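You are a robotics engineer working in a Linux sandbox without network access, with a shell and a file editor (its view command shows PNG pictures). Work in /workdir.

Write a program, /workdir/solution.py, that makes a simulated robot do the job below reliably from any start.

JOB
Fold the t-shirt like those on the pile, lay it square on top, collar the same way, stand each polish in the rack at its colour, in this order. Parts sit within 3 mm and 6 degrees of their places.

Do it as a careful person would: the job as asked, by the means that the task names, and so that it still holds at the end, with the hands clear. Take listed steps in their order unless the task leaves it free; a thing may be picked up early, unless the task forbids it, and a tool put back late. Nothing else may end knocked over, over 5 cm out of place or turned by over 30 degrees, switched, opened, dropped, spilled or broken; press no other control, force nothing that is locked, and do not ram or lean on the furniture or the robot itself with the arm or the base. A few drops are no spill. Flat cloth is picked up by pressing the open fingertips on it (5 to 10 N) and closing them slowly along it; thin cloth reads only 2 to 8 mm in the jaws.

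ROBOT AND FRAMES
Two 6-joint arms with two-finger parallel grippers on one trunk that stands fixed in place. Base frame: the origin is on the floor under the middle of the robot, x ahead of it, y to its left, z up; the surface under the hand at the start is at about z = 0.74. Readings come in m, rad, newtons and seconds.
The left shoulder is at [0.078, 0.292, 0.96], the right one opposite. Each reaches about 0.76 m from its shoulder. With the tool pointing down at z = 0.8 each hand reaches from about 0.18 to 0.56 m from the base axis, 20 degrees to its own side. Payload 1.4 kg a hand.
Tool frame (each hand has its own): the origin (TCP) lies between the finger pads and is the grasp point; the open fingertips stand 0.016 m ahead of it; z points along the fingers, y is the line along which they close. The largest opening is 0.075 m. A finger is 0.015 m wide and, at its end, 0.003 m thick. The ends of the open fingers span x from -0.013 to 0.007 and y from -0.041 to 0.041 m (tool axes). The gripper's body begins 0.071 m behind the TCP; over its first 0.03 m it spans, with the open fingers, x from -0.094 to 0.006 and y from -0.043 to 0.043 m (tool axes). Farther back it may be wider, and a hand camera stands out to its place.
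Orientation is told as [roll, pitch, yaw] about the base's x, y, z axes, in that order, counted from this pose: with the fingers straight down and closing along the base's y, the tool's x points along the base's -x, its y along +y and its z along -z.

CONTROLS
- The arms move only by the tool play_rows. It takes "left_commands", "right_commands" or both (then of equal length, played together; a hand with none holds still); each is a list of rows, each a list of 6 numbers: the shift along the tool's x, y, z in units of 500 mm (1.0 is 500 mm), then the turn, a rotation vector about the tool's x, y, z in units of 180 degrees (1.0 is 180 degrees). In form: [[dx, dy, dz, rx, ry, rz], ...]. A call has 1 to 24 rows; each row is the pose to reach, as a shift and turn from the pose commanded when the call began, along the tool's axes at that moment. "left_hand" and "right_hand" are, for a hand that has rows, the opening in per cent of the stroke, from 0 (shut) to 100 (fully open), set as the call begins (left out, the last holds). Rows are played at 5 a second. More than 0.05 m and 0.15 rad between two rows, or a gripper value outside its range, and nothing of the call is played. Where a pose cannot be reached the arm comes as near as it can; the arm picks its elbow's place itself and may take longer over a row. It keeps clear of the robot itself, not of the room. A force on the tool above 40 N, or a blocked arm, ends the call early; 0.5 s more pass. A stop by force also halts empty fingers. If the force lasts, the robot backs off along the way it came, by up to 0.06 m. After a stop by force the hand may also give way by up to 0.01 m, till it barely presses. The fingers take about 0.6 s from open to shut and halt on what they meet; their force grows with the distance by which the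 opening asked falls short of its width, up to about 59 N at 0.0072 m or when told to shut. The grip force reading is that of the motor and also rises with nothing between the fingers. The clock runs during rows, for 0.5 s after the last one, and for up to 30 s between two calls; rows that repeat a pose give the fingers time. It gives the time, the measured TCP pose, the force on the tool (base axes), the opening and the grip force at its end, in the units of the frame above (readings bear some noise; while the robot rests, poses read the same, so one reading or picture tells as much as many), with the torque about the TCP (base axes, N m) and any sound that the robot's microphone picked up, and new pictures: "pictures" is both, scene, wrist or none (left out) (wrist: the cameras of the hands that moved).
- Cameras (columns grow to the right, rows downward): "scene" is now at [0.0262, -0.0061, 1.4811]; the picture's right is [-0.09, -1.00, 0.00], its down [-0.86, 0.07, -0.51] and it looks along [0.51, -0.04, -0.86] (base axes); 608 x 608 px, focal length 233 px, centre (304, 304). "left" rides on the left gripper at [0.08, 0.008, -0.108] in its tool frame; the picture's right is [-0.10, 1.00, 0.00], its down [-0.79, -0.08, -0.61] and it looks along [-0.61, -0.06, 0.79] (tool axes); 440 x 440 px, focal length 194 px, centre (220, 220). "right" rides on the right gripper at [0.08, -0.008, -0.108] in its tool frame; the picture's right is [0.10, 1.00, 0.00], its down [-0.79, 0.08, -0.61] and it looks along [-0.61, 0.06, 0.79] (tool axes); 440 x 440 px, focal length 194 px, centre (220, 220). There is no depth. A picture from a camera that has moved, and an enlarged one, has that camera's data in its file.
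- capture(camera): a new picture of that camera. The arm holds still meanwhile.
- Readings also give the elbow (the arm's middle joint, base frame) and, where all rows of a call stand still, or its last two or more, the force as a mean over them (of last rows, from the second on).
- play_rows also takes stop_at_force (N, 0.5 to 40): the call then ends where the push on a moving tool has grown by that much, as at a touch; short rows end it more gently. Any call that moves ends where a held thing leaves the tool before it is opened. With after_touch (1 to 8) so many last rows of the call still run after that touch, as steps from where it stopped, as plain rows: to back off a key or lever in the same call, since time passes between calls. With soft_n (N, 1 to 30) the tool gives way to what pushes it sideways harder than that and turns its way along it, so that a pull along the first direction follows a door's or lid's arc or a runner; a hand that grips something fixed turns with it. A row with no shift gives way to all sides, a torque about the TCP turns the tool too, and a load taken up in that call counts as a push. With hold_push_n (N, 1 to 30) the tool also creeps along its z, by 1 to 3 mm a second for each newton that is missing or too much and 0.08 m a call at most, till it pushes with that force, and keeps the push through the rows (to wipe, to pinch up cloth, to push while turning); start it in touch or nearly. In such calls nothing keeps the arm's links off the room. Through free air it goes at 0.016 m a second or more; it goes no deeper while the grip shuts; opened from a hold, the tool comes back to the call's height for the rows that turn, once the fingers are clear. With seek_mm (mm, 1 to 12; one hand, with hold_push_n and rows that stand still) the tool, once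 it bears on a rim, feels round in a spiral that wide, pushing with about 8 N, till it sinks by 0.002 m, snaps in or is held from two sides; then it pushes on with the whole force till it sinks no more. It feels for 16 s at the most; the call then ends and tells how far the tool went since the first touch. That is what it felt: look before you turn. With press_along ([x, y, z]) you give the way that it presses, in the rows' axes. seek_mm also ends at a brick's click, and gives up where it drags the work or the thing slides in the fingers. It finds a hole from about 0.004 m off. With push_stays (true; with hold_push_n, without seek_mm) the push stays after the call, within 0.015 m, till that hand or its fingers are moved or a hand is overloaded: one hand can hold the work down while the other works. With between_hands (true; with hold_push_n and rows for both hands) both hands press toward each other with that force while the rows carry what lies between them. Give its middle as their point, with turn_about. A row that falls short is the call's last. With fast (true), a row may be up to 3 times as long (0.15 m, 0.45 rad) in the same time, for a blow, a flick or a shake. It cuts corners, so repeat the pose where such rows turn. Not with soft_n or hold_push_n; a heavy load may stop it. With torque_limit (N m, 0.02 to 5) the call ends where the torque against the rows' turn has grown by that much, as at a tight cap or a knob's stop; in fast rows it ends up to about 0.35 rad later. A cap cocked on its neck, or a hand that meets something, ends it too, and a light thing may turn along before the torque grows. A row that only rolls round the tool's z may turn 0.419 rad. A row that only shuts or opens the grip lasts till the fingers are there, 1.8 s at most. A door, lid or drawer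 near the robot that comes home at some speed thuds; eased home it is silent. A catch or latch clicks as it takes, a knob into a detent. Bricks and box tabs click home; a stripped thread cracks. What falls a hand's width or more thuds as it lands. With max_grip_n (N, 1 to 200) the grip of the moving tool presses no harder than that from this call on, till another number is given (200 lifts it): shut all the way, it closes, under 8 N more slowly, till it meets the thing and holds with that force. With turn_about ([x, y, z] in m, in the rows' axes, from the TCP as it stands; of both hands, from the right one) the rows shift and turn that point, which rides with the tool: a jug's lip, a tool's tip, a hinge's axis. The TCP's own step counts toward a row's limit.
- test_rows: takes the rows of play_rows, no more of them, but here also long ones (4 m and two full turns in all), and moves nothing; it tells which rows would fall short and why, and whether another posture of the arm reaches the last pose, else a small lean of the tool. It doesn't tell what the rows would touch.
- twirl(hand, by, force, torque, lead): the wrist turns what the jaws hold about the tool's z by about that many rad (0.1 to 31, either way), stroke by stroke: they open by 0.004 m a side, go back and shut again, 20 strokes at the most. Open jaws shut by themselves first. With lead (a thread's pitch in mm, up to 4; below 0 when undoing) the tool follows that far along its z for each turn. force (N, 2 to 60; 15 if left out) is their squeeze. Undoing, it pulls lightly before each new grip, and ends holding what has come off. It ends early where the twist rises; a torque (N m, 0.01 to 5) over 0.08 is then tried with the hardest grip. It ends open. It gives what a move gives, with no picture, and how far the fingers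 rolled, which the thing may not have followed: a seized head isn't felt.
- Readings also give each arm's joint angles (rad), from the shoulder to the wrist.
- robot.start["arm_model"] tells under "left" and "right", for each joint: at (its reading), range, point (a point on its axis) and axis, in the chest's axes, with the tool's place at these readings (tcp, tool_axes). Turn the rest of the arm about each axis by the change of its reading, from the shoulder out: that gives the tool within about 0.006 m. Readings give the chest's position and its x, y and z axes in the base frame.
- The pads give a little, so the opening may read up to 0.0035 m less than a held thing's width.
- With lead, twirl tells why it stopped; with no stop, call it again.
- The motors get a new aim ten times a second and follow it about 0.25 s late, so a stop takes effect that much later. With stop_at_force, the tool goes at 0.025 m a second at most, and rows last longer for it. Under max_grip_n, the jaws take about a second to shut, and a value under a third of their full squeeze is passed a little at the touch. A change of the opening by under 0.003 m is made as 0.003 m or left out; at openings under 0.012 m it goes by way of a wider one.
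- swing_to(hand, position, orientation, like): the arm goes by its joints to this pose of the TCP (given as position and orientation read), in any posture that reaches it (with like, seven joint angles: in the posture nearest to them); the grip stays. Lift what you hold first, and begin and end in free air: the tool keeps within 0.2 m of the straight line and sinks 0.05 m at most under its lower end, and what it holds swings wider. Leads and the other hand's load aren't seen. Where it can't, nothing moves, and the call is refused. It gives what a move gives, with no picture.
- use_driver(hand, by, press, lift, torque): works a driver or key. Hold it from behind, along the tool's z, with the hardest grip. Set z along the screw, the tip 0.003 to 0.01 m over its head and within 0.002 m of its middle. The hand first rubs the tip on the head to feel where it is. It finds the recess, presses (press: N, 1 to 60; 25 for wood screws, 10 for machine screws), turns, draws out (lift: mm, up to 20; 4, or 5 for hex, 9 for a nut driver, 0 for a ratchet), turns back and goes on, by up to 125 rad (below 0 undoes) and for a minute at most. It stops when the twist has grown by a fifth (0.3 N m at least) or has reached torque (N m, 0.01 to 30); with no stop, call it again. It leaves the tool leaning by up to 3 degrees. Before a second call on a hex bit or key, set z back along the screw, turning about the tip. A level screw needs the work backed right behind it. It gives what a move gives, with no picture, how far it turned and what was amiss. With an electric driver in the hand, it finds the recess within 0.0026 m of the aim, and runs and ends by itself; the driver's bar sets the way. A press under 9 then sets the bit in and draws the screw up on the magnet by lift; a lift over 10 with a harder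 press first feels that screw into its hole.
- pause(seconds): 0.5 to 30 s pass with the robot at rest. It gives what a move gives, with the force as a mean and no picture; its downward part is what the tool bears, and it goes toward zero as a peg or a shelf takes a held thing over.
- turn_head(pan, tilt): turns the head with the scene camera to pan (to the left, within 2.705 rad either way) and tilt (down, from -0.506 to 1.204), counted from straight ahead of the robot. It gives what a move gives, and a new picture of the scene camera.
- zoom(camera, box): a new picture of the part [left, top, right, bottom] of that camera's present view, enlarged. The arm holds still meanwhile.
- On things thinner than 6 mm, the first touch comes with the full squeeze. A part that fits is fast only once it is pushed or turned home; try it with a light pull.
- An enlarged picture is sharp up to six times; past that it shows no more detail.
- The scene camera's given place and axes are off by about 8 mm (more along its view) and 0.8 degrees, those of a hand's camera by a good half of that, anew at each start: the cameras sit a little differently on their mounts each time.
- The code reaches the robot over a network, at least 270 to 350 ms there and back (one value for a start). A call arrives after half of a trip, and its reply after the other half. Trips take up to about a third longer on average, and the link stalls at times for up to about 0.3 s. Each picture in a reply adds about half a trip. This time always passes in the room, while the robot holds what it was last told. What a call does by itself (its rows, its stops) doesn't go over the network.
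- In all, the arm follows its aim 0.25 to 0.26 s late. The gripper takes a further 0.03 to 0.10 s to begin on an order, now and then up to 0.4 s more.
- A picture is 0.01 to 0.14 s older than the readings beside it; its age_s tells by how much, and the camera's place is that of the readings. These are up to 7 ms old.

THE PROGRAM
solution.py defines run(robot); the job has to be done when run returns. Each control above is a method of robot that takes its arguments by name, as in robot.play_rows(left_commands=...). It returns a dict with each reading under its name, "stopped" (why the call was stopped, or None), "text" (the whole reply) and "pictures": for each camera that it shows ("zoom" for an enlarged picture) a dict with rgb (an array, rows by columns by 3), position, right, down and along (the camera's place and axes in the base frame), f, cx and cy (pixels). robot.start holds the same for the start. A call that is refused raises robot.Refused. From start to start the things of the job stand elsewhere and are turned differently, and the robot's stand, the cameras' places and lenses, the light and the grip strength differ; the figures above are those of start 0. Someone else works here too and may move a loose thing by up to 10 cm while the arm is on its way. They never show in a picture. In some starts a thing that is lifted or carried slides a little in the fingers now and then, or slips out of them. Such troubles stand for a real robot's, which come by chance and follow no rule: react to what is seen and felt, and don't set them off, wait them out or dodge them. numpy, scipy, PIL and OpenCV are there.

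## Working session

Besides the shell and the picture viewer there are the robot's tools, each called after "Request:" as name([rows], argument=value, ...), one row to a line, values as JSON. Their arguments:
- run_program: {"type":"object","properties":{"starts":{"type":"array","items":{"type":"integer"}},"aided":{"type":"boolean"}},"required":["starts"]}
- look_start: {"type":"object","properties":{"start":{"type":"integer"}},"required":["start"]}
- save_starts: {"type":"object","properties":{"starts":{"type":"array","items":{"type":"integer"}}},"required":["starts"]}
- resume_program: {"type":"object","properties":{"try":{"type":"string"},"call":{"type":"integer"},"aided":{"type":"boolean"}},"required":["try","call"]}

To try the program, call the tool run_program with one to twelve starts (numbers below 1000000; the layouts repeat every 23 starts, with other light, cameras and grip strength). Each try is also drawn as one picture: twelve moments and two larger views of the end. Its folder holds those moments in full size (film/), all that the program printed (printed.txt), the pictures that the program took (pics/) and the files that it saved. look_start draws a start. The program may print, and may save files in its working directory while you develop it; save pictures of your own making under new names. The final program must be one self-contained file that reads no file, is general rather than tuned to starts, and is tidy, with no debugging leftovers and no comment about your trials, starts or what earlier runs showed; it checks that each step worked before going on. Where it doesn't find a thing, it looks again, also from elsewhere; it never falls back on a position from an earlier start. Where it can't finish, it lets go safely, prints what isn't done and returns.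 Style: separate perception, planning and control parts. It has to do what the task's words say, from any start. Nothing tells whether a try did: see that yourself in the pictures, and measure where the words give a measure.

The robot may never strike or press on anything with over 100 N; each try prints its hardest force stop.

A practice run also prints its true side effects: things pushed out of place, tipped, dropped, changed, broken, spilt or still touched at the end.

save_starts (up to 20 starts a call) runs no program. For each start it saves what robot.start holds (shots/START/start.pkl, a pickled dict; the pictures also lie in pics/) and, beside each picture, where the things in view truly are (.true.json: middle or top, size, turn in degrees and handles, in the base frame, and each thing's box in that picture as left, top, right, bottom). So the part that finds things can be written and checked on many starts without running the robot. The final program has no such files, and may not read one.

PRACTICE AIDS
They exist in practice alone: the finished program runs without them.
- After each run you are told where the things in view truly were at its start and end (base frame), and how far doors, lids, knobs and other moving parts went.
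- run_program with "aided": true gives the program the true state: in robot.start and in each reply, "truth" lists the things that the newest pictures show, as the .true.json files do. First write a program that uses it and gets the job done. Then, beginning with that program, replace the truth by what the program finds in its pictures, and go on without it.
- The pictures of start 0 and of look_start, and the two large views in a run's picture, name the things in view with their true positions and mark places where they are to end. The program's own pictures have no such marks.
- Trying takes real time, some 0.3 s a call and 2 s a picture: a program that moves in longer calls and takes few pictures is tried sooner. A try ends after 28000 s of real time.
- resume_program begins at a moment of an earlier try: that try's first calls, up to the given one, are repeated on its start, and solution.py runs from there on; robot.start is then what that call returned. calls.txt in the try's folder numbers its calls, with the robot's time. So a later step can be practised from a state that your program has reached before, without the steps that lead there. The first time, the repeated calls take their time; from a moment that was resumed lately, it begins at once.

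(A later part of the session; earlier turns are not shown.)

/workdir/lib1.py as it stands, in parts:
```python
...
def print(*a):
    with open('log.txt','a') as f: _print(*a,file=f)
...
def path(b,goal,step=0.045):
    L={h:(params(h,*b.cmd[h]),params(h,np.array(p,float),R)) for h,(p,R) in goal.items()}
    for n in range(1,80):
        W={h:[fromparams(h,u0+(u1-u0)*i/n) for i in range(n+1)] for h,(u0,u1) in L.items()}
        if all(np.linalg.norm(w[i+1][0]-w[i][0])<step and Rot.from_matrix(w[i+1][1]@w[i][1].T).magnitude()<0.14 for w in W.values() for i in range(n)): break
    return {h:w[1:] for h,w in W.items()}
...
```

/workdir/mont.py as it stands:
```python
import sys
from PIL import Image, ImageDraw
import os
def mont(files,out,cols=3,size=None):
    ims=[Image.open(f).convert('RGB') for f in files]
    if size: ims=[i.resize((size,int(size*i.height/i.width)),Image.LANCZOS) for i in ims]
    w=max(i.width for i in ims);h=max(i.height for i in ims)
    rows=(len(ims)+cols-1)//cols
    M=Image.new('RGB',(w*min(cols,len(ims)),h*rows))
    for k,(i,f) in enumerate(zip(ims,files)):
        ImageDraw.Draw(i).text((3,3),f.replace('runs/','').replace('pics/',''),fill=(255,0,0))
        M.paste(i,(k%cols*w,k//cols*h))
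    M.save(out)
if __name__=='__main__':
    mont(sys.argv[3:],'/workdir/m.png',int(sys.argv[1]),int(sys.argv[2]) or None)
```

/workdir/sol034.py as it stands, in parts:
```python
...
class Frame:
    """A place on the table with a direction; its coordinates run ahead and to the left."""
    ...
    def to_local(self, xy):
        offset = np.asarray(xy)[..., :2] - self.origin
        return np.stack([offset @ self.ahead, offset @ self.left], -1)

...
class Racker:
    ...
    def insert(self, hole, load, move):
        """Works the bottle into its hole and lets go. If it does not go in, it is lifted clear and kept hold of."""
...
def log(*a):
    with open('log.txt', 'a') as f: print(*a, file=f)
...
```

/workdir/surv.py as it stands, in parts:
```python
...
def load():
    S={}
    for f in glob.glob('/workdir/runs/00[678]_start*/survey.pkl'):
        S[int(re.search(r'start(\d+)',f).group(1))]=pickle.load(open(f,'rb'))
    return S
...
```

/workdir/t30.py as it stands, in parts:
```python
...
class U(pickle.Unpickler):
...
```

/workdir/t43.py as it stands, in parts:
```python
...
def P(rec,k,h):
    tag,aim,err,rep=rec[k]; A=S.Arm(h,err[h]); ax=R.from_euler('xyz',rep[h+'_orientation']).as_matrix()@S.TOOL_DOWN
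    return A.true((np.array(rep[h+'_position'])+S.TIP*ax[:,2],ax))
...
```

Request:
run_program(starts=[18,14,5,10,13,21,0,2,17,4,9,3])

```text
start 18: the program ran to its end; ended at 164 s after 74 calls; force stops 0; side effects: none; picture: runs/035_start18/film.png
truly, at the start (base frame, m): green t-shirt middle [0.474, -0.14, 0.742], its own corners (two of the hem, then the upper outer ends) [[0.214, 0.042, 0.742], [0.214, -0.322, 0.743], [0.601, -0.415, 0.743], [0.601, 0.134, 0.743]], the middle of its top edge [0.698, -0.14, 0.742], 100% lying open; party rack middle [0.579, 0.25, 0.75], turned 78.0 degrees; party polish middle [0.429, 0.138, 0.766], turned -58.0 degrees; party polish middle [0.435, 0.305, 0.766], turned 103.0 degrees; party polish middle [0.476, 0.39, 0.766], turned -174.0 degrees; party polish middle [0.459, 0.222, 0.766], turned -100.0 degrees; party polish middle [0.346, 0.136, 0.766], turned 132.0 degrees
truly, at the end (base frame, m): green t-shirt middle [0.471, -0.063, 0.748], its own corners (two of the hem, then the upper outer ends) [[0.341, 0.051, 0.742], [0.629, 0.02, 0.742], [0.668, -0.123, 0.741], [0.304, -0.015, 0.741]], the middle of its top edge [0.498, 0.057, 0.757], 48% lying open; party rack middle [0.579, 0.25, 0.75], turned 78.0 degrees; party polish middle [0.429, 0.138, 0.766], turned -58.0 degrees; party polish middle [0.435, 0.305, 0.766], turned 103.0 degrees; party polish middle [0.476, 0.39, 0.766], turned -174.0 degrees; party polish middle [0.459, 0.222, 0.766], turned -100.0 degrees; party polish middle [0.346, 0.136, 0.766], turned 132.0 degrees; folded green t-shirt middle [0.418, -0.542, 0.771], turned -86.0 degrees; folded green t-shirt middle [0.418, -0.536, 0.75], turned -89.0 degrees

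start 14: the program ran to its end; ended at 167 s after 74 calls; force stops 0; side effects: none; picture: runs/035_start14/film.png
truly, at the start (base frame, m): green t-shirt middle [0.524, -0.14, 0.742], its own corners (two of the hem, then the upper outer ends) [[0.264, 0.042, 0.742], [0.264, -0.322, 0.743], [0.651, -0.414, 0.743], [0.651, 0.134, 0.743]], the middle of its top edge [0.748, -0.14, 0.742], 100% lying open; party rack middle [0.691, 0.243, 0.75], turned 53.0 degrees; party polish middle [0.53, 0.161, 0.766], turned -1.0 degrees; party polish middle [0.564, 0.279, 0.766], turned 105.0 degrees; party polish middle [0.502, 0.3, 0.766], turned 22.0 degrees; party polish middle [0.465, 0.142, 0.766], turned -83.0 degrees; party polish middle [0.509, 0.206, 0.766], turned -61.0 degrees
truly, at the end (base frame, m): green t-shirt middle [0.483, -0.08, 0.748], its own corners (two of the hem, then the upper outer ends) [[0.366, 0.067, 0.749], [0.677, -0.039, 0.743], [0.665, -0.134, 0.741], [0.279, 0.032, 0.741]], the middle of its top edge [0.522, 0.042, 0.744], 50% lying open; party rack middle [0.691, 0.243, 0.75], turned 53.0 degrees; party polish middle [0.53, 0.161, 0.766], turned -1.0 degrees; party polish middle [0.564, 0.279, 0.766], turned 105.0 degrees; party polish middle [0.502, 0.3, 0.766], turned 22.0 degrees; party polish middle [0.465, 0.142, 0.766], turned -83.0 degrees; party polish middle [0.509, 0.206, 0.766], turned -61.0 degrees; folded green t-shirt middle [0.508, -0.562, 0.771], turned -100.0 degrees; folded green t-shirt middle [0.506, -0.565, 0.75], turned -102.0 degrees

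start 5: the program ran to its end; ended at 163 s after 73 calls; force stops 0; side effects: none; picture: runs/035_start5/film.png
truly, at the start (base frame, m): green t-shirt middle [0.474, -0.14, 0.742], its own corners (two of the hem, then the upper outer ends) [[0.214, 0.042, 0.742], [0.214, -0.322, 0.743], [0.601, -0.415, 0.743], [0.601, 0.134, 0.743]], the middle of its top edge [0.698, -0.14, 0.742], 100% lying open; party rack middle [0.706, 0.308, 0.75], turned 113.0 degrees; party polish middle [0.354, 0.146, 0.766], turned -64.0 degrees; party polish middle [0.568, 0.283, 0.766], turned 169.0 degrees; party polish middle [0.23, 0.141, 0.766], turned 128.0 degrees; party polish middle [0.492, 0.351, 0.766], turned 132.0 degrees; party polish middle [0.48, 0.203, 0.766], turned 23.0 degrees
truly, at the end (base frame, m): green t-shirt middle [0.478, -0.063, 0.75], its own corners (two of the hem, then the upper outer ends) [[0.369, 0.028, 0.743], [0.648, -0.028, 0.742], [0.668, -0.122, 0.741], [0.297, -0.001, 0.741]], the middle of its top edge [0.5, 0.062, 0.744], 46% lying open; party rack middle [0.706, 0.308, 0.75], turned 113.0 degrees; party polish middle [0.354, 0.146, 0.766], turned -64.0 degrees; party polish middle [0.568, 0.283, 0.766], turned 169.0 degrees; party polish middle [0.23, 0.141, 0.766], turned 128.0 degrees; party polish middle [0.492, 0.351, 0.766], turned 132.0 degrees; party polish middle [0.48, 0.203, 0.766], turned 23.0 degrees; folded green t-shirt middle [0.455, -0.578, 0.771], turned -119.0 degrees; folded green t-shirt middle [0.455, -0.569, 0.75], turned -122.0 degrees

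start 10: the program ran to its end; ended at 85 s after 31 calls; force stops 0; side effects: party tee is still touched; picture: runs/035_start10/film.png
truly, at the start (base frame, m): green t-shirt middle [0.524, -0.09, 0.742], its own corners (two of the hem, then the upper outer ends) [[0.264, 0.092, 0.742], [0.264, -0.272, 0.743], [0.651, -0.365, 0.743], [0.651, 0.184, 0.743]], the middle of its top edge [0.748, -0.09, 0.742], 100% lying open; party rack middle [0.652, 0.314, 0.75], turned -72.0 degrees; party polish middle [0.467, 0.113, 0.766], turned -75.0 degrees; party polish middle [0.435, 0.194, 0.766], turned 32.0 degrees; party polish middle [0.282, 0.239, 0.766], turned -25.0 degrees; party polish middle [0.524, 0.233, 0.766], turned -41.0 degrees; party polish middle [0.339, 0.287, 0.766], turned 15.0 degrees
truly, at the end (base frame, m): green t-shirt middle [0.485, -0.066, 0.748], its own corners (two of the hem, then the upper outer ends) [[0.348, 0.061, 0.745], [0.656, -0.013, 0.742], [0.67, -0.123, 0.741], [0.327, 0.002, 0.741]], the middle of its top edge [0.522, 0.059, 0.742], 49% lying open; party rack middle [0.652, 0.314, 0.75], turned -72.0 degrees; party polish middle [0.467, 0.113, 0.766], turned -75.0 degrees; party polish middle [0.435, 0.194, 0.766], turned 32.0 degrees; party polish middle [0.282, 0.239, 0.766], turned -25.0 degrees; party polish middle [0.524, 0.233, 0.766], turned -41.0 degrees; party polish middle [0.339, 0.287, 0.766], turned 15.0 degrees; folded green t-shirt middle [0.447, -0.482, 0.75], turned -85.0 degrees; folded green t-shirt middle [0.446, -0.491, 0.771], turned -82.0 degrees
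      ~~~~~~~~~~~~~~~~~~~~^^^^^^^^^^^
           ~~~~~~~~~~~~^^
Refused: the controller broke the call off; the robot may have moved

start 13: the program ran to its end; ended at 169 s after 73 calls; force stops 0; side effects: none; picture: runs/035_start13/film.png
truly, at the start (base frame, m): green t-shirt middle [0.524, -0.09, 0.742], its own corners (two of the hem, then the upper outer ends) [[0.264, 0.092, 0.742], [0.264, -0.272, 0.743], [0.651, -0.365, 0.743], [0.651, 0.184, 0.743]], the middle of its top edge [0.748, -0.09, 0.742], 100% lying open; party rack middle [0.623, 0.299, 0.75], turned -89.0 degrees; party polish middle [0.451, 0.164, 0.766], turned -11.0 degrees; party polish middle [0.374, 0.321, 0.766], turned -5.0 degrees; party polish middle [0.273, 0.249, 0.766], turned -89.0 degrees; party polish middle [0.504, 0.214, 0.766], turned -139.0 degrees; party polish middle [0.379, 0.194, 0.766], turned -70.0 degrees
truly, at the end (base frame, m): green t-shirt middle [0.478, -0.072, 0.749], its own corners (two of the hem, then the upper outer ends) [[0.386, 0.036, 0.741], [0.665, -0.03, 0.742], [0.66, -0.148, 0.741], [0.294, 0.003, 0.741]], the middle of its top edge [0.517, 0.051, 0.742], 48% lying open; party rack middle [0.623, 0.299, 0.75], turned -89.0 degrees; party polish middle [0.451, 0.164, 0.766], turned -11.0 degrees; party polish middle [0.374, 0.321, 0.766], turned -5.0 degrees; party polish middle [0.273, 0.249, 0.766], turned -89.0 degrees; party polish middle [0.504, 0.214, 0.766], turned -139.0 degrees; party polish middle [0.379, 0.194, 0.766], turned -70.0 degrees; folded green t-shirt middle [0.434, -0.488, 0.771], turned -86.0 degrees; folded green t-shirt middle [0.433, -0.483, 0.75], turned -89.0 degrees

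start 21: the program ran to its end; ended at 157 s after 74 calls; force stops 0; side effects: none; picture: runs/035_start21/film.png
truly, at the start (base frame, m): green t-shirt middle [0.474, -0.14, 0.742], its own corners (two of the hem, then the upper outer ends) [[0.214, 0.042, 0.742], [0.214, -0.322, 0.743], [0.601, -0.414, 0.743], [0.601, 0.134, 0.743]], the middle of its top edge [0.698, -0.14, 0.742], 100% lying open; party rack middle [0.672, 0.248, 0.75], turned -43.0 degrees; party polish middle [0.379, 0.144, 0.766], turned -12.0 degrees; party polish middle [0.506, 0.242, 0.766], turned -39.0 degrees; party polish middle [0.481, 0.439, 0.766], turned -82.0 degrees; party polish middle [0.308, 0.111, 0.766], turned -116.0 degrees; party polish middle [0.492, 0.308, 0.766], turned 20.0 degrees; folded green t-shirt middle [0.352, -0.504, 0.771], turned -91.0 degrees; folded green t-shirt middle [0.349, -0.502, 0.75], turned -94.0 degrees
truly, at the end (base frame, m): green t-shirt middle [0.479, -0.066, 0.749], its own corners (two of the hem, then the upper outer ends) [[0.399, 0.087, 0.75], [0.628, -0.07, 0.741], [0.651, -0.129, 0.741], [0.302, 0.001, 0.741]], the middle of its top edge [0.517, 0.05, 0.763], 46% lying open; party rack middle [0.672, 0.248, 0.75], turned -43.0 degrees; party polish middle [0.379, 0.144, 0.766], turned -12.0 degrees; party polish middle [0.506, 0.242, 0.766], turned -39.0 degrees; party polish middle [0.481, 0.439, 0.766], turned -82.0 degrees; party polish middle [0.308, 0.111, 0.766], turned -116.0 degrees; party polish middle [0.492, 0.308, 0.766], turned 20.0 degrees; folded green t-shirt middle [0.352, -0.504, 0.771], turned -91.0 degrees; folded green t-shirt middle [0.349, -0.502, 0.75], turned -94.0 degrees

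start 0: the program ran to its end; ended at 164 s after 73 calls; force stops 0; side effects: none; picture: runs/035_start0/film.png
truly, at the start (base frame, m): green t-shirt middle [0.524, -0.14, 0.742], its own corners (two of the hem, then the upper outer ends) [[0.264, 0.042, 0.742], [0.264, -0.322, 0.743], [0.651, -0.415, 0.743], [0.651, 0.134, 0.743]], the middle of its top edge [0.748, -0.14, 0.742], 100% lying open; party rack middle [0.665, 0.279, 0.75], turned -38.0 degrees; party polish middle [0.597, 0.154, 0.766], turned -81.0 degrees; party polish middle [0.514, 0.343, 0.766], turned 145.0 degrees; party polish middle [0.514, 0.15, 0.766], turned -52.0 degrees; party polish middle [0.415, 0.123, 0.766], turned -143.0 degrees; party polish middle [0.452, 0.228, 0.766], turned 179.0 degrees
truly, at the end (base frame, m): green t-shirt middle [0.476, -0.078, 0.749], its own corners (two of the hem, then the upper outer ends) [[0.354, 0.034, 0.742], [0.655, -0.04, 0.743], [0.668, -0.141, 0.741], [0.309, -0.017, 0.741]], the middle of its top edge [0.51, 0.048, 0.742], 48% lying open; party rack middle [0.665, 0.279, 0.75], turned -38.0 degrees; party polish middle [0.597, 0.154, 0.766], turned -81.0 degrees; party polish middle [0.514, 0.343, 0.766], turned 145.0 degrees; party polish middle [0.514, 0.15, 0.766], turned -52.0 degrees; party polish middle [0.415, 0.123, 0.766], turned -143.0 degrees; party polish middle [0.452, 0.228, 0.766], turned 179.0 degrees; folded green t-shirt middle [0.472, -0.57, 0.771], turned -85.0 degrees; folded green t-shirt middle [0.473, -0.563, 0.75], turned -87.0 degrees

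start 2: the program ran to its end; ended at 162 s after 73 calls; force stops 0; side effects: none; picture: runs/035_start2/film.png
truly, at the start (base frame, m): green t-shirt middle [0.524, -0.14, 0.742], its own corners (two of the hem, then the upper outer ends) [[0.264, 0.042, 0.742], [0.264, -0.322, 0.743], [0.651, -0.414, 0.743], [0.651, 0.134, 0.743]], the middle of its top edge [0.748, -0.14, 0.742], 100% lying open; party rack middle [0.618, 0.291, 0.75], turned 122.0 degrees; party polish middle [0.403, 0.13, 0.766], turned -125.0 degrees; party polish middle [0.461, 0.252, 0.766], turned -101.0 degrees; party polish middle [0.411, 0.31, 0.766], turned 132.0 degrees; party polish middle [0.454, 0.127, 0.766], turned 166.0 degrees; party polish middle [0.298, 0.149, 0.766], turned 95.0 degrees
truly, at the end (base frame, m): green t-shirt middle [0.469, -0.057, 0.749], its own corners (two of the hem, then the upper outer ends) [[0.347, 0.074, 0.751], [0.633, -0.038, 0.742], [0.647, -0.112, 0.741], [0.31, -0.007, 0.741]], the middle of its top edge [0.492, 0.068, 0.753], 45% lying open; party rack middle [0.618, 0.291, 0.75], turned 122.0 degrees; party polish middle [0.403, 0.13, 0.766], turned -125.0 degrees; party polish middle [0.461, 0.252, 0.766], turned -101.0 degrees; party polish middle [0.411, 0.31, 0.766], turned 132.0 degrees; party polish middle [0.454, 0.127, 0.766], turned 166.0 degrees; party polish middle [0.298, 0.149, 0.766], turned 95.0 degrees; folded green t-shirt middle [0.417, -0.561, 0.771], turned -93.0 degrees; folded green t-shirt middle [0.414, -0.561, 0.75], turned -96.0 degrees

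start 17: the program ran to its end; ended at 182 s after 74 calls; force stops 0; side effects: none; picture: runs/035_start17/film.png
truly, at the start (base frame, m): green t-shirt middle [0.524, -0.14, 0.742], its own corners (two of the hem, then the upper outer ends) [[0.264, 0.042, 0.742], [0.264, -0.322, 0.743], [0.651, -0.415, 0.743], [0.651, 0.134, 0.743]], the middle of its top edge [0.748, -0.14, 0.742], 100% lying open; party rack middle [0.685, 0.256, 0.75], turned -33.0 degrees; party polish middle [0.505, 0.189, 0.766], turned -81.0 degrees; party polish middle [0.549, 0.368, 0.766], turned 97.0 degrees; party polish middle [0.469, 0.283, 0.766], turned 82.0 degrees; party polish middle [0.448, 0.129, 0.766], turned 153.0 degrees; party polish middle [0.482, 0.07, 0.766], turned -108.0 degrees
truly, at the end (base frame, m): green t-shirt middle [0.48, -0.067, 0.748], its own corners (two of the hem, then the upper outer ends) [[0.371, 0.083, 0.742], [0.664, 0.015, 0.747], [0.658, -0.108, 0.741], [0.289, -0.013, 0.741]], the middle of its top edge [0.497, 0.05, 0.749], 49% lying open; party rack middle [0.685, 0.256, 0.75], turned -33.0 degrees; party polish middle [0.505, 0.189, 0.766], turned -81.0 degrees; party polish middle [0.549, 0.368, 0.766], turned 97.0 degrees; party polish middle [0.469, 0.283, 0.766], turned 82.0 degrees; party polish middle [0.448, 0.129, 0.766], turned 153.0 degrees; party polish middle [0.414, 0.09, 0.752], turned 22.0 degrees; folded green t-shirt middle [0.48, -0.57, 0.771], turned -88.0 degrees; folded green t-shirt middle [0.478, -0.566, 0.75], turned -90.0 degrees

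start 4: the program ran to its end; ended at 163 s after 74 calls; force stops 0; side effects: none; picture: runs/035_start4/film.png
truly, at the start (base frame, m): green t-shirt middle [0.474, -0.19, 0.742], its own corners (two of the hem, then the upper outer ends) [[0.214, -0.008, 0.742], [0.214, -0.372, 0.743], [0.601, -0.465, 0.743], [0.601, 0.084, 0.743]], the middle of its top edge [0.698, -0.19, 0.742], 100% lying open; party rack middle [0.582, 0.183, 0.75], turned -103.0 degrees; party polish middle [0.456, 0.105, 0.766], turned 20.0 degrees; party polish middle [0.439, 0.251, 0.766], turned 99.0 degrees; party polish middle [0.379, 0.299, 0.766], turned -127.0 degrees; party polish middle [0.391, 0.199, 0.766], turned 173.0 degrees; party polish middle [0.296, 0.147, 0.766], turned 142.0 degrees
truly, at the end (base frame, m): green t-shirt middle [0.475, -0.068, 0.749], its own corners (two of the hem, then the upper outer ends) [[0.367, 0.063, 0.752], [0.637, -0.036, 0.741], [0.661, -0.126, 0.741], [0.308, 0.014, 0.741]], the middle of its top edge [0.502, 0.059, 0.746], 46% lying open; party rack middle [0.582, 0.183, 0.75], turned -103.0 degrees; party polish middle [0.456, 0.105, 0.766], turned 20.0 degrees; party polish middle [0.439, 0.251, 0.766], turned 99.0 degrees; party polish middle [0.379, 0.299, 0.766], turned -127.0 degrees; party polish middle [0.391, 0.199, 0.766], turned 173.0 degrees; party polish middle [0.296, 0.147, 0.766], turned 142.0 degrees; folded green t-shirt middle [0.432, -0.616, 0.771], turned -105.0 degrees; folded green t-shirt middle [0.43, -0.614, 0.75], turned -107.0 degrees

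start 9: the program ran to its end; ended at 180 s after 73 calls; force stops 0; side effects: none; picture: runs/035_start9/film.png
truly, at the start (base frame, m): green t-shirt middle [0.524, -0.14, 0.742], its own corners (two of the hem, then the upper outer ends) [[0.264, 0.042, 0.742], [0.264, -0.322, 0.743], [0.651, -0.415, 0.743], [0.651, 0.134, 0.743]], the middle of its top edge [0.748, -0.14, 0.742], 100% lying open; party rack middle [0.65, 0.244, 0.75], turned -108.0 degrees; party polish middle [0.386, 0.123, 0.766], turned -107.0 degrees; party polish middle [0.456, 0.318, 0.766], turned 63.0 degrees; party polish middle [0.354, 0.316, 0.766], turned -3.0 degrees; party polish middle [0.526, 0.242, 0.766], turned 148.0 degrees; party polish middle [0.423, 0.267, 0.766], turned 16.0 degrees
truly, at the end (base frame, m): green t-shirt middle [0.475, -0.067, 0.748], its own corners (two of the hem, then the upper outer ends) [[0.355, 0.072, 0.746], [0.656, 0.007, 0.742], [0.666, -0.118, 0.741], [0.297, 0.036, 0.741]], the middle of its top edge [0.496, 0.055, 0.756], 48% lying open; party rack middle [0.65, 0.244, 0.75], turned -108.0 degrees; party polish middle [0.386, 0.123, 0.766], turned -107.0 degrees; party polish middle [0.456, 0.318, 0.766], turned 63.0 degrees; party polish middle [0.354, 0.316, 0.766], turned -3.0 degrees; party polish middle [0.526, 0.242, 0.766], turned 148.0 degrees; party polish middle [0.423, 0.267, 0.766], turned 16.0 degrees; folded green t-shirt middle [0.526, -0.581, 0.771], turned -109.0 degrees; folded green t-shirt middle [0.524, -0.576, 0.75], turned -112.0 degrees

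start 3: the program ran to its end; ended at 159 s after 73 calls; force stops 0; side effects: none; picture: runs/035_start3/film.png
truly, at the start (base frame, m): green t-shirt middle [0.524, -0.19, 0.742], its own corners (two of the hem, then the upper outer ends) [[0.264, -0.008, 0.742], [0.264, -0.372, 0.743], [0.651, -0.464, 0.743], [0.651, 0.084, 0.743]], the middle of its top edge [0.748, -0.19, 0.742], 100% lying open; party rack middle [0.646, 0.189, 0.75], turned -76.0 degrees; party polish middle [0.464, 0.069, 0.766], turned 118.0 degrees; party polish middle [0.522, 0.242, 0.766], turned 92.0 degrees; party polish middle [0.411, 0.251, 0.766], turned 106.0 degrees; party polish middle [0.507, 0.193, 0.766], turned -79.0 degrees; party polish middle [0.322, 0.105, 0.766], turned -50.0 degrees
truly, at the end (base frame, m): green t-shirt middle [0.47, -0.064, 0.749], its own corners (two of the hem, then the upper outer ends) [[0.36, 0.071, 0.742], [0.65, -0.016, 0.742], [0.664, -0.124, 0.741], [0.305, -0.014, 0.741]], the middle of its top edge [0.493, 0.059, 0.747], 47% lying open; party rack middle [0.646, 0.189, 0.75], turned -76.0 degrees; party polish middle [0.415, 0.052, 0.752], turned -12.0 degrees; party polish middle [0.522, 0.242, 0.766], turned 92.0 degrees; party polish middle [0.411, 0.251, 0.766], turned 106.0 degrees; party polish middle [0.507, 0.193, 0.766], turned -79.0 degrees; party polish middle [0.322, 0.105, 0.766], turned -50.0 degrees; folded green t-shirt middle [0.44, -0.597, 0.771], turned -96.0 degrees; folded green t-shirt middle [0.438, -0.599, 0.75], turned -99.0 degrees
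```

```bash
cd /workdir; for n in a b c d; do for s in 18 14 5 10 13 21 0 2 17 4 9 3; do grep "^TRIAL $n" runs/035_start$s/log.txt | sed "s/^/$s /"; done | sort -k5,5; done; tail -32 runs/035_start10/log.txt | cut -c1-200; tail -3 runs/035_start10/calls.txt | cut -c1-300
```

```text
0 TRIAL a tilt 2 str 1 f 8 layers 4.3 land   2.6 slide   3.5 z  4.4 lvl  2.4 end  3.2 Fz  8.5 tq -0.15 gap1 8.4 grip 7 R 3.4
13 TRIAL a tilt 2 str 1 f 8 layers 3.4 land   1.6 slide   1.3 z  3.4 lvl  2.2 end  2.7 Fz  8.4 tq -0.22 gap1 5.4 grip 58 R 3.7
17 TRIAL a tilt 2 str 1 f 8 layers 9.8 land   4.9 slide  -4.0 z  5.9 lvl  2.9 end  2.3 Fz  8.0 tq -0.23 gap1 25.0 grip 57 R 3.8
18 TRIAL a tilt 2 str 1 f 8 layers 3.6 land  -2.5 slide   5.3 z  0.0 lvl  1.7 end  2.9 Fz  4.9 tq -0.13 gap1 6.0 grip 49 R 4.3
5 TRIAL a tilt 2 str 1 f 8 layers 2.3 land  -2.6 slide   5.6 z -1.8 lvl  1.8 end  3.0 Fz  6.7 tq  0.21 gap1 5.3 grip 50 R 3.8
9 TRIAL a tilt 2 str 1 f 8 layers 3.2 land   0.8 slide  -6.6 z  5.5 lvl  2.0 end  0.8 Fz  8.2 tq -0.24 gap1 6.2 grip 20 R 3.4
10 TRIAL a tilt 4 str 1 f 8 layers 4.5 land   1.8 slide -12.6 z  3.9 lvl  4.4 end  1.7 Fz  7.3 tq -0.28 gap1 8.8 grip 6 R 3.6
14 TRIAL a tilt 4 str 1 f 8 layers 4.6 land   1.0 slide  -5.6 z  5.6 lvl  4.1 end  2.9 Fz  7.9 tq -0.25 gap1 8.7 grip 12 R 4.7
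2 TRIAL a tilt 4 str 1 f 8 layers 4.0 land   1.6 slide -10.0 z  3.7 lvl  4.2 end  2.3 Fz  8.1 tq -0.23 gap1 7.9 grip 6 R 4.3
21 TRIAL a tilt 4 str 1 f 8 layers 4.4 land   2.2 slide  -2.5 z  6.0 lvl  4.3 end  4.2 Fz 10.3 tq -0.48 gap1 8.6 grip 8 R 3.7
3 TRIAL a tilt 4 str 1 f 8 layers 17.1 land   4.6 slide  -8.6 z  6.6 lvl  4.8 end  2.9 Fz  7.8 tq -0.21 gap1 31.4 grip 59 R 4.2
4 TRIAL a tilt 4 str 1 f 8 layers 3.4 land  -5.2 slide   6.1 z -3.3 lvl  2.8 end  4.1 Fz  4.8 tq -0.06 gap1 8.4 grip 51 R 3.9
14 TRIAL b tilt 2 str 1 f 8 layers 4.3 land -11.0 slide  19.1 z  0.7 lvl  0.0 end  4.0 Fz 17.7 tq  0.48 gap1 8.4 grip 8 R 4.1
2 TRIAL b tilt 2 str 1 f 8 layers 4.5 land   1.4 slide  -6.3 z  2.6 lvl  2.3 end  1.0 Fz  6.9 tq -0.12 gap1 8.8 grip 7 R 4.2
21 TRIAL b tilt 2 str 1 f 8 layers 3.9 land   2.9 slide   3.0 z  5.3 lvl  2.4 end  3.6 Fz  7.8 tq -0.15 gap1 7.6 grip 10 R 3.8
3 TRIAL b tilt 2 str 1 f 8 layers 17.1 land   1.6 slide  -1.0 z  4.9 lvl  2.0 end  1.9 Fz  8.2 tq -0.22 gap1 30.8 grip 57 R 4.2
4 TRIAL b tilt 2 str 1 f 8 layers 3.7 land  -2.6 slide   4.0 z -2.6 lvl  1.7 end  2.6 Fz  6.6 tq  0.05 gap1 5.9 grip 58 R 4.2
0 TRIAL b tilt 4 str 1 f 8 layers 3.5 land   0.4 slide   0.3 z  5.4 lvl  4.2 end  4.3 Fz  8.6 tq -0.19 gap1 6.0 grip 44 R 3.7
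13 TRIAL b tilt 4 str 1 f 8 layers 3.9 land   1.2 slide  -2.3 z  4.2 lvl  4.0 end  3.8 Fz  7.4 tq -0.24 gap1 7.8 grip 7 R 3.9
17 TRIAL b tilt 4 str 1 f 8 layers 12.0 land -22.2 slide   2.2 z  3.3 lvl  3.4 end  3.5 Fz 22.8 tq -1.02 gap1 27.0 grip 56 R 4.2
18 TRIAL b tilt 4 str 1 f 8 layers 3.9 land   1.4 slide  -6.0 z  2.5 lvl  4.2 end  3.3 Fz  7.4 tq -0.24 gap1 7.7 grip 9 R 4.3
5 TRIAL b tilt 4 str 1 f 8 layers 2.7 land  -3.6 slide   6.2 z -1.1 lvl  3.5 end  4.9 Fz  7.1 tq -0.22 gap1 8.1 grip 43 R 3.6
9 TRIAL b tilt 4 str 1 f 8 layers 3.7 land   1.1 slide -11.1 z  6.6 lvl  4.1 end  1.9 Fz  5.8 tq -0.20 gap1 7.5 grip 7 R 3.6
0 TRIAL c tilt 0 str 0 f 8 layers 3.5 land  -3.4 slide  13.6 z  3.7 lvl -0.5 end  2.3 Fz  8.9 tq  0.60 gap1 6.0 grip 43 R 3.8
13 TRIAL c tilt 0 str 0 f 8 layers 3.5 land  -4.4 slide  12.2 z  2.7 lvl -0.8 end  1.7 Fz  8.3 tq  0.32 gap1 8.7 grip 49 R 3.9
14 TRIAL c tilt 0 str 0 f 8 layers 3.2 land -16.6 slide  25.1 z  2.6 lvl -3.2 end  2.0 Fz 18.6 tq  0.58 gap1 8.0 grip 54 R 4.0
17 TRIAL c tilt 0 str 0 f 8 layers 9.0 land -18.5 slide  16.0 z  1.2 lvl  0.2 end  2.9 Fz 20.7 tq  0.00 gap1 18.2 grip 53 R 4.2
18 TRIAL c tilt 0 str 0 f 8 layers 4.3 land  -3.4 slide  11.4 z  1.1 lvl -0.9 end  1.6 Fz  6.6 tq  0.28 gap1 8.4 grip 6 R 4.3
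2 TRIAL c tilt 0 str 0 f 8 layers 3.8 land  -2.9 slide  10.8 z  2.7 lvl -0.4 end  1.8 Fz  8.9 tq  0.34 gap1 9.3 grip 43 R 4.2
21 TRIAL c tilt 0 str 0 f 8 layers 3.1 land  -1.2 slide  11.1 z  5.8 lvl -0.3 end  2.1 Fz  7.9 tq  0.15 gap1 10.6 grip 28 R 3.8
3 TRIAL c tilt 0 str 0 f 8 layers 17.2 land  -1.9 slide   6.7 z  4.6 lvl -0.4 end  1.1 Fz  9.2 tq  0.43 gap1 31.6 grip 57 R 4.2
4 TRIAL c tilt 0 str 0 f 8 layers 4.0 land -13.5 slide  22.7 z -3.3 lvl -0.0 end  4.5 Fz 13.6 tq  0.44 gap1 8.0 grip 6 R 4.2
5 TRIAL c tilt 0 str 0 f 8 layers 3.5 land  -5.2 slide  10.8 z -0.0 lvl -1.1 end  1.5 Fz  6.3 tq  0.20 gap1 7.1 grip 10 R 3.6
9 TRIAL c tilt 0 str 0 f 8 layers 3.9 land  -3.2 slide   9.9 z  4.2 lvl -0.4 end  1.7 Fz  8.7 tq  0.17 gap1 7.7 grip 10 R 3.6
0 TRIAL d tilt 3 str 0 f 8 layers 3.9 land  -6.0 slide  15.1 z  3.1 lvl  2.2 end  5.4 Fz  8.0 tq  0.31 gap1 7.7 grip 10 R 3.7
13 TRIAL d tilt 3 str 0 f 8 layers 4.2 land  -5.6 slide  11.2 z  2.4 lvl  1.9 end  4.3 Fz  7.9 tq -0.21 gap1 8.3 grip 7 R 3.9
14 TRIAL d tilt 3 str 0 f 8 layers 4.1 land -16.4 slide  20.9 z  0.8 lvl -0.2 end  4.5 Fz 18.0 tq  0.52 gap1 11.8 grip 38 R 4.1
17 TRIAL d tilt 3 str 0 f 8 layers 8.6 land -18.4 slide   5.3 z  2.5 lvl  2.9 end  4.0 Fz 21.9 tq -0.98 gap1 16.5 grip 54 R 4.0
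18 TRIAL d tilt 3 str 0 f 8 layers 4.0 land  -5.2 slide  10.0 z -0.0 lvl  1.9 end  4.2 Fz  5.5 tq  0.12 gap1 7.9 grip 7 R 4.3
2 TRIAL d tilt 3 str 0 f 8 layers 4.0 land  -5.6 slide   6.1 z  1.5 lvl  1.6 end  3.1 Fz  7.8 tq -0.09 gap1 13.4 grip 29 R 4.2
21 TRIAL d tilt 3 str 0 f 8 layers 4.0 land -15.5 slide  12.3 z  2.8 lvl  2.7 end  5.4 Fz 23.2 tq -0.99 gap1 7.9 grip 11 R 3.8
3 TRIAL d tilt 3 str 0 f 8 layers 17.0 land  -3.1 slide  -0.0 z  4.6 lvl  2.2 end  2.2 Fz  9.0 tq -0.22 gap1 30.4 grip 59 R 4.2
4 TRIAL d tilt 3 str 0 f 8 layers 3.6 land -12.7 slide  18.8 z -4.5 lvl  2.8 end  6.8 Fz 13.3 tq -0.27 gap1 9.8 grip 38 R 4.2
5 TRIAL d tilt 3 str 0 f 8 layers 3.7 land  -6.5 slide  12.0 z -1.6 lvl  1.5 end  4.1 Fz  7.6 tq  0.23 gap1 7.4 grip 7 R 3.6
9 TRIAL d tilt 3 str 0 f 8 layers 3.6 land  -2.8 slide  -0.9 z  5.1 lvl  2.3 end  1.9 Fz  8.3 tq -0.20 gap1 10.3 grip 32 R 3.6
  67.3 trial:1936 r1 p [ 0.372 -0.127  0.746] err [21 13 18] rot [ 3 -4  0] F [ 2  1 10] gap 10.2 5 
  68.8 trial:1937 l1 p [0.413 0.05  0.742] err [ 10 -11  21] rot [-3 -2  0] F [0 0 8] gap 8.8 6 
  68.8 trial:1937 r1 p [ 0.372 -0.127  0.746] err [21 13 18] rot [ 3 -4  0] F [ 0 -1  8] gap 6.5 33 
  70.0 trial:1938 l2 p [0.413 0.05  0.742] err [ 10 -11  21] rot [-3 -2  0] F [0 0 9] gap 8.8 6 
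  70.0 trial:1938 r2 p [ 0.372 -0.127  0.746] err [21 13 18] rot [ 3 -4  0] F [-1 -1  9] gap 6.5 33 
TRIAL a tilt 4 str 1 f 8 layers 4.5 land   1.8 slide -12.6 z  3.9 lvl  4.4 end  1.7 Fz  7.3 tq -0.28 gap1 8.8 grip 6 R 3.6
  73.5 undo:1942 l1 p [0.418 0.048 0.742] err [ 15 -13  21] rot [-3 -3  0] F [-1  1  7] gap 29.9 0 
  73.5 undo:1942 r1 p [ 0.374 -0.124  0.749] err [24 15 21] rot [ 3 -4  0] F [ 0 -1  2] gap 29.6 0 
  79.3 undo:1942 l1 p [0.422 0.045 0.743] err [ 5 -2  1] rot [ 0 -1  0] F [-1  0  7] gap 49.6 0 
  79.3 undo:1942 r1 p [ 0.375 -0.125  0.749] err [0 0 0] rot [0 0 0] F [-1  0  3] gap 50.7 0 
Traceback (most recent call last):
  File "solution.py", line 1955, in run
    undo(f, fold, HANDS, 'a')
    ~~~~^^^^^^^^^^^^^^^^^^^^^
  File "solution.py", line 1942, in undo
    for o in (0.03, 0.05, fold.OPENING): arms.stay(hands, opening=o)
                                         ~~~~~~~~~^^^^^^^^^^^^^^^^^^
  File "solution.py", line 1297, in stay
    return self.play({hand: [self.told[hand]] * rows for hand in hands}, opening, **options)
           ~~~~~~~~~^^^^^^^^^^^^^^^^^^^^^^^^^^^^^^^^^^^^^^^^^^^^^^^^^^^^^^^^^^^^^^^^^^^^^^^^
  File "solution.py", line 1849, in play
    done = _play(s, poses, opening, **o); r = s.reply
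  File "solution.py", line 1232, in play
    self.reply = self.robot.play_rows(**options)
                 ~~~~~~~~~~~~~~~~~~~~^^^^^^^^^^^
Refused: the controller broke the call off; the robot may have moved

28 71.7 s play_rows
29 73.5 s pause
30 79.3 s play_rows
```

```bash
cd /workdir; python3 mont.py 4 400 $(for s in 18 14 5 13; do echo runs/035_start$s/a_half.png; done; for s in 18 14 5 13; do echo runs/035_start$s/b_undo.png; done; for s in 18 14 5 13; do echo runs/035_start$s/c_undo.png; done)
```

```text
(no output)
```

View /workdir/m.png

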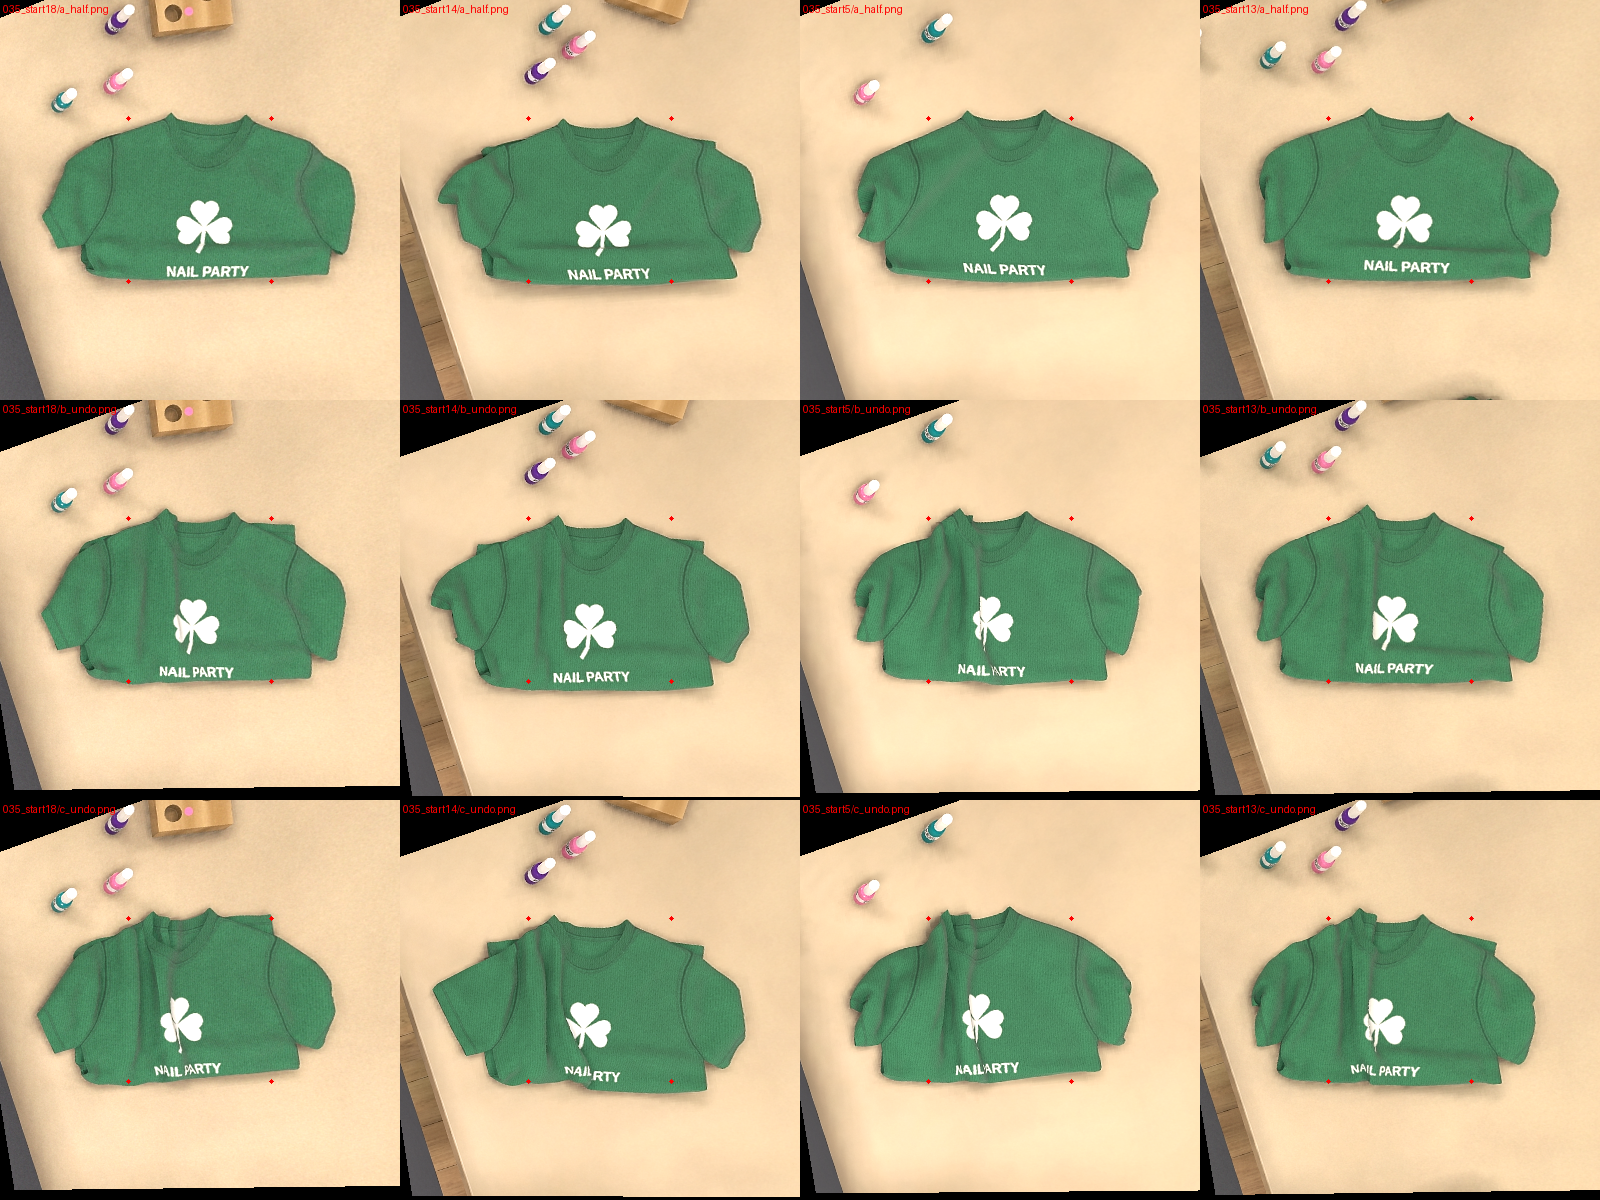

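```bash
cd /workdir; cat > t46.py <<'E'
import sys,glob,numpy as np,os,re
os.chdir('/tmp'); sys.path.insert(0,'/workdir'); import solution as S
from t30 import U
from t43 import P
print()
rows=[]
for d in sorted(glob.glob('/workdir/runs/03[14]_start*')):
    r=U(open(d+'/record.pkl','rb')).load(); rec=r['record']; h='left'
    idx=[i for i,x in enumerate(rec) if x[0].startswith('pinch') and len(x[1])==2 and x[3]['left_finger_gap']>0.06 and x[3]['right_finger_gap']>0.06]
    i=idx[0]; p,ax=P(rec,i,h); js=[k for k in range(i+1,len(rec)) if h in rec[k][1] and rec[k][0].startswith('pinch')][:3]; rp=rec[js[-1]][3]
    lay=(rp[h+'_finger_gap']-0.00003*(58-rp[h+'_finger_force']))/0.0016
    m=re.findall(r'HALF F\(([-\d.]+),([-\d.]+),([-\d.]+)\) [\d.]+ ([\d.]+)',open(d+'/log.txt').read())[-1]; F=S.Frame((float(m[0]),float(m[1])),float(m[2]))
    L=[l for l in r['looks'] if l[0] in('find_half','looks') and l[5]<rec[i][3]['clock']][-1]
    sh=[t for t in L[4] if t['name']=='green t-shirt']
    if not sh: continue
    c=np.round(1000*F.to_local(np.array(sh[0]['corners']))).astype(int); n=np.round(1000*F.to_local(sh[0]['neck'])).astype(int)
    rows.append((lay,f"{d[14:17]}/{d[23:]:3s} layers {lay:.1f} hem {c[0]} {c[1]} neck {n} len {float(m[3]):.3f} tips {np.round(1000*F.to_local(p))} z {1000*(p[2]-0.74):.1f}"))
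for _,l in sorted(rows): print(l)
E
python3 t46.py | tail -25
```

```text
034/18  layers 1.7 hover   0.9 land  -4.9 slide  11.7 z -0.2 lvl -0.8 end  1.6 Fz  7.4 Fy -0.7 tq  0.31 gap1 3.6 grip 55 R 36 q4 -1.7 q5 0.4
031/14  layers 2.1 hover   2.4 land  -3.3 slide  11.9 z  2.5 lvl -0.4 end  2.1 Fz  7.6 Fy -2.1 tq  0.21 gap1 5.7 grip 59 R 48 q4 1.3 q5 1.0
034/5   layers 2.2 hover   2.4 land  -5.1 slide   9.0 z  0.1 lvl -1.2 end  0.7 Fz  6.2 Fy -1.2 tq  0.13 gap1 5.0 grip 50 R 28 q4 2.8 q5 -2.3
031/10  layers 3.0 hover   2.2 land  -3.1 slide  13.9 z  0.8 lvl -0.6 end  2.5 Fz  9.1 Fy  2.9 tq  0.43 gap1 8.2 grip 48 R 18 q4 1.2 q5 -1.5
034/13  layers 3.0 hover   2.4 land  -3.0 slide  14.6 z  2.9 lvl -0.8 end  2.2 Fz  7.8 Fy -3.0 tq  0.31 gap1 7.5 grip 56 R 35 q4 -0.3 q5 -0.8
034/19  layers 3.3 hover   1.9 land  -4.3 slide   7.8 z  1.7 lvl -0.9 end  0.7 Fz  7.2 Fy  0.5 tq  0.15 gap1 9.2 grip 42 R 34 q4 1.4 q5 -0.9
031/21  layers 3.3 hover   1.0 land  -1.9 slide   7.6 z  5.8 lvl -0.5 end  1.0 Fz  7.8 Fy -3.3 tq  0.20 gap1 5.6 grip 47 R 24 q4 1.9 q5 1.6
031/0   layers 3.4 hover   0.2 land  -2.8 slide  10.0 z  3.4 lvl -0.8 end  1.3 Fz  6.4 Fy -3.1 tq  0.29 gap1 6.0 grip 38 R 36 q4 -4.6 q5 -1.7
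034/2   layers 3.4 hover   2.1 land  -4.1 slide   7.4 z  1.4 lvl -0.9 end  0.5 Fz  8.1 Fy  0.6 tq  0.28 gap1 8.8 grip 44 R 24 q4 -2.9 q5 -0.4
031/17  layers 3.5 hover   1.6 land  -2.6 slide  10.6 z  4.4 lvl -0.4 end  1.7 Fz  6.9 Fy -2.4 tq  0.23 gap1 9.6 grip 40 R 27 q4 3.2 q5 -1.7
031/4   layers 3.6 hover   2.1 land  -5.5 slide   7.7 z -1.4 lvl -1.3 end  0.2 Fz  7.5 Fy -1.3 tq  0.23 gap1 9.5 grip 40 R 37 q4 0.6 q5 -0.9
031/9   layers 3.6 hover   2.0 land  -1.9 slide   9.8 z  3.1 lvl -0.9 end  1.3 Fz  9.0 Fy -2.7 tq  0.24 gap1 9.2 grip 44 R 27 q4 -0.4 q5 0.1
034/3   layers 3.6 hover   2.2 land  -1.3 slide  12.6 z  4.6 lvl -0.2 end  2.3 Fz  8.5 Fy  1.0 tq  0.37 gap1 5.8 grip 59 R 26 q4 -1.4 q5 -0.5
034/16  layers 3.6 hover   0.7 land  -3.9 slide   6.0 z  3.3 lvl -0.6 end  0.6 Fz  7.3 Fy -0.7 tq  0.21 gap1 11.2 grip 26 R 40 q4 1.3 q5 2.2
031/5   layers 3.7 hover   1.4 land  -4.4 slide   4.1 z  0.5 lvl -1.1 end -0.1 Fz  4.2 Fy -1.9 tq  0.09 gap1 9.3 grip 39 R 35 q4 2.7 q5 -2.3
031/1   layers 3.8 hover   1.7 land  -2.6 slide   9.2 z  3.4 lvl -0.6 end  1.3 Fz  8.2 Fy  0.2 tq  0.34 gap1 9.4 grip 45 R 6 q4 -1.9 q5 2.0
034/15  layers 4.1 hover   2.4 land  -3.6 slide   4.9 z  1.9 lvl -0.8 end  0.1 Fz  8.9 Fy -1.2 tq  0.10 gap1 8.0 grip 11 R 28 q4 2.5 q5 -3.0
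031/8   layers 4.1 hover   2.0 land  -4.5 slide   5.7 z  2.2 lvl -0.8 end  0.5 Fz  8.3 Fy -2.8 tq  0.23 gap1 12.1 grip 27 R 27 q4 1.9 q5 0.8
034/22  layers 4.2 hover   2.3 land  -1.0 slide   1.8 z  5.5 lvl -0.1 end  0.6 Fz  8.8 Fy  0.1 tq -0.14 gap1 11.7 grip 40 R 28 q4 4.6 q5 -0.1
034/20  layers 4.4 hover   1.5 land  -1.4 slide   9.8 z  3.6 lvl -0.4 end  1.7 Fz  8.5 Fy  0.2 tq  0.25 gap1 8.6 grip 6 R 37 q4 1.7 q5 2.8
031/11  layers 4.5 hover   0.8 land  -2.4 slide   4.8 z  3.2 lvl -0.4 end  0.5 Fz  5.5 Fy -2.6 tq  0.21 gap1 10.7 grip 36 R 11 q4 0.5 q5 -0.6
031/7   layers 4.5 hover   1.6 land  -0.7 slide   1.5 z  4.4 lvl -0.2 end -0.0 Fz  7.6 Fy  1.8 tq  0.04 gap1 8.8 grip 6 R 29 q4 -0.2 q5 -1.3
034/12  layers 4.5 hover   1.3 land  -1.3 slide   4.2 z  5.4 lvl -0.4 end  0.5 Fz  9.7 Fy -0.6 tq  0.31 gap1 8.8 grip 7 R 31 q4 -2.0 q5 -0.5
034/6   layers 4.7 hover   2.2 land  -0.7 slide   5.3 z  7.0 lvl -0.1 end  1.1 Fz 10.1 Fy  0.0 tq  0.04 gap1 9.0 grip 10 R 47 q4 3.1 q5 -0.1
Traceback (most recent call last):
  File "/workdir/t46.py", line 13, in <module>
    L=[l for l in r['looks'] if l[0] in('find_half','looks') and l[5]<rec[i][3]['clock']][-1]
                                                                 ^^^^^^^^^^^^^^^^^^^^^^^
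TypeError: '<' not supported between instances of 'NoneType' and 'float'
```

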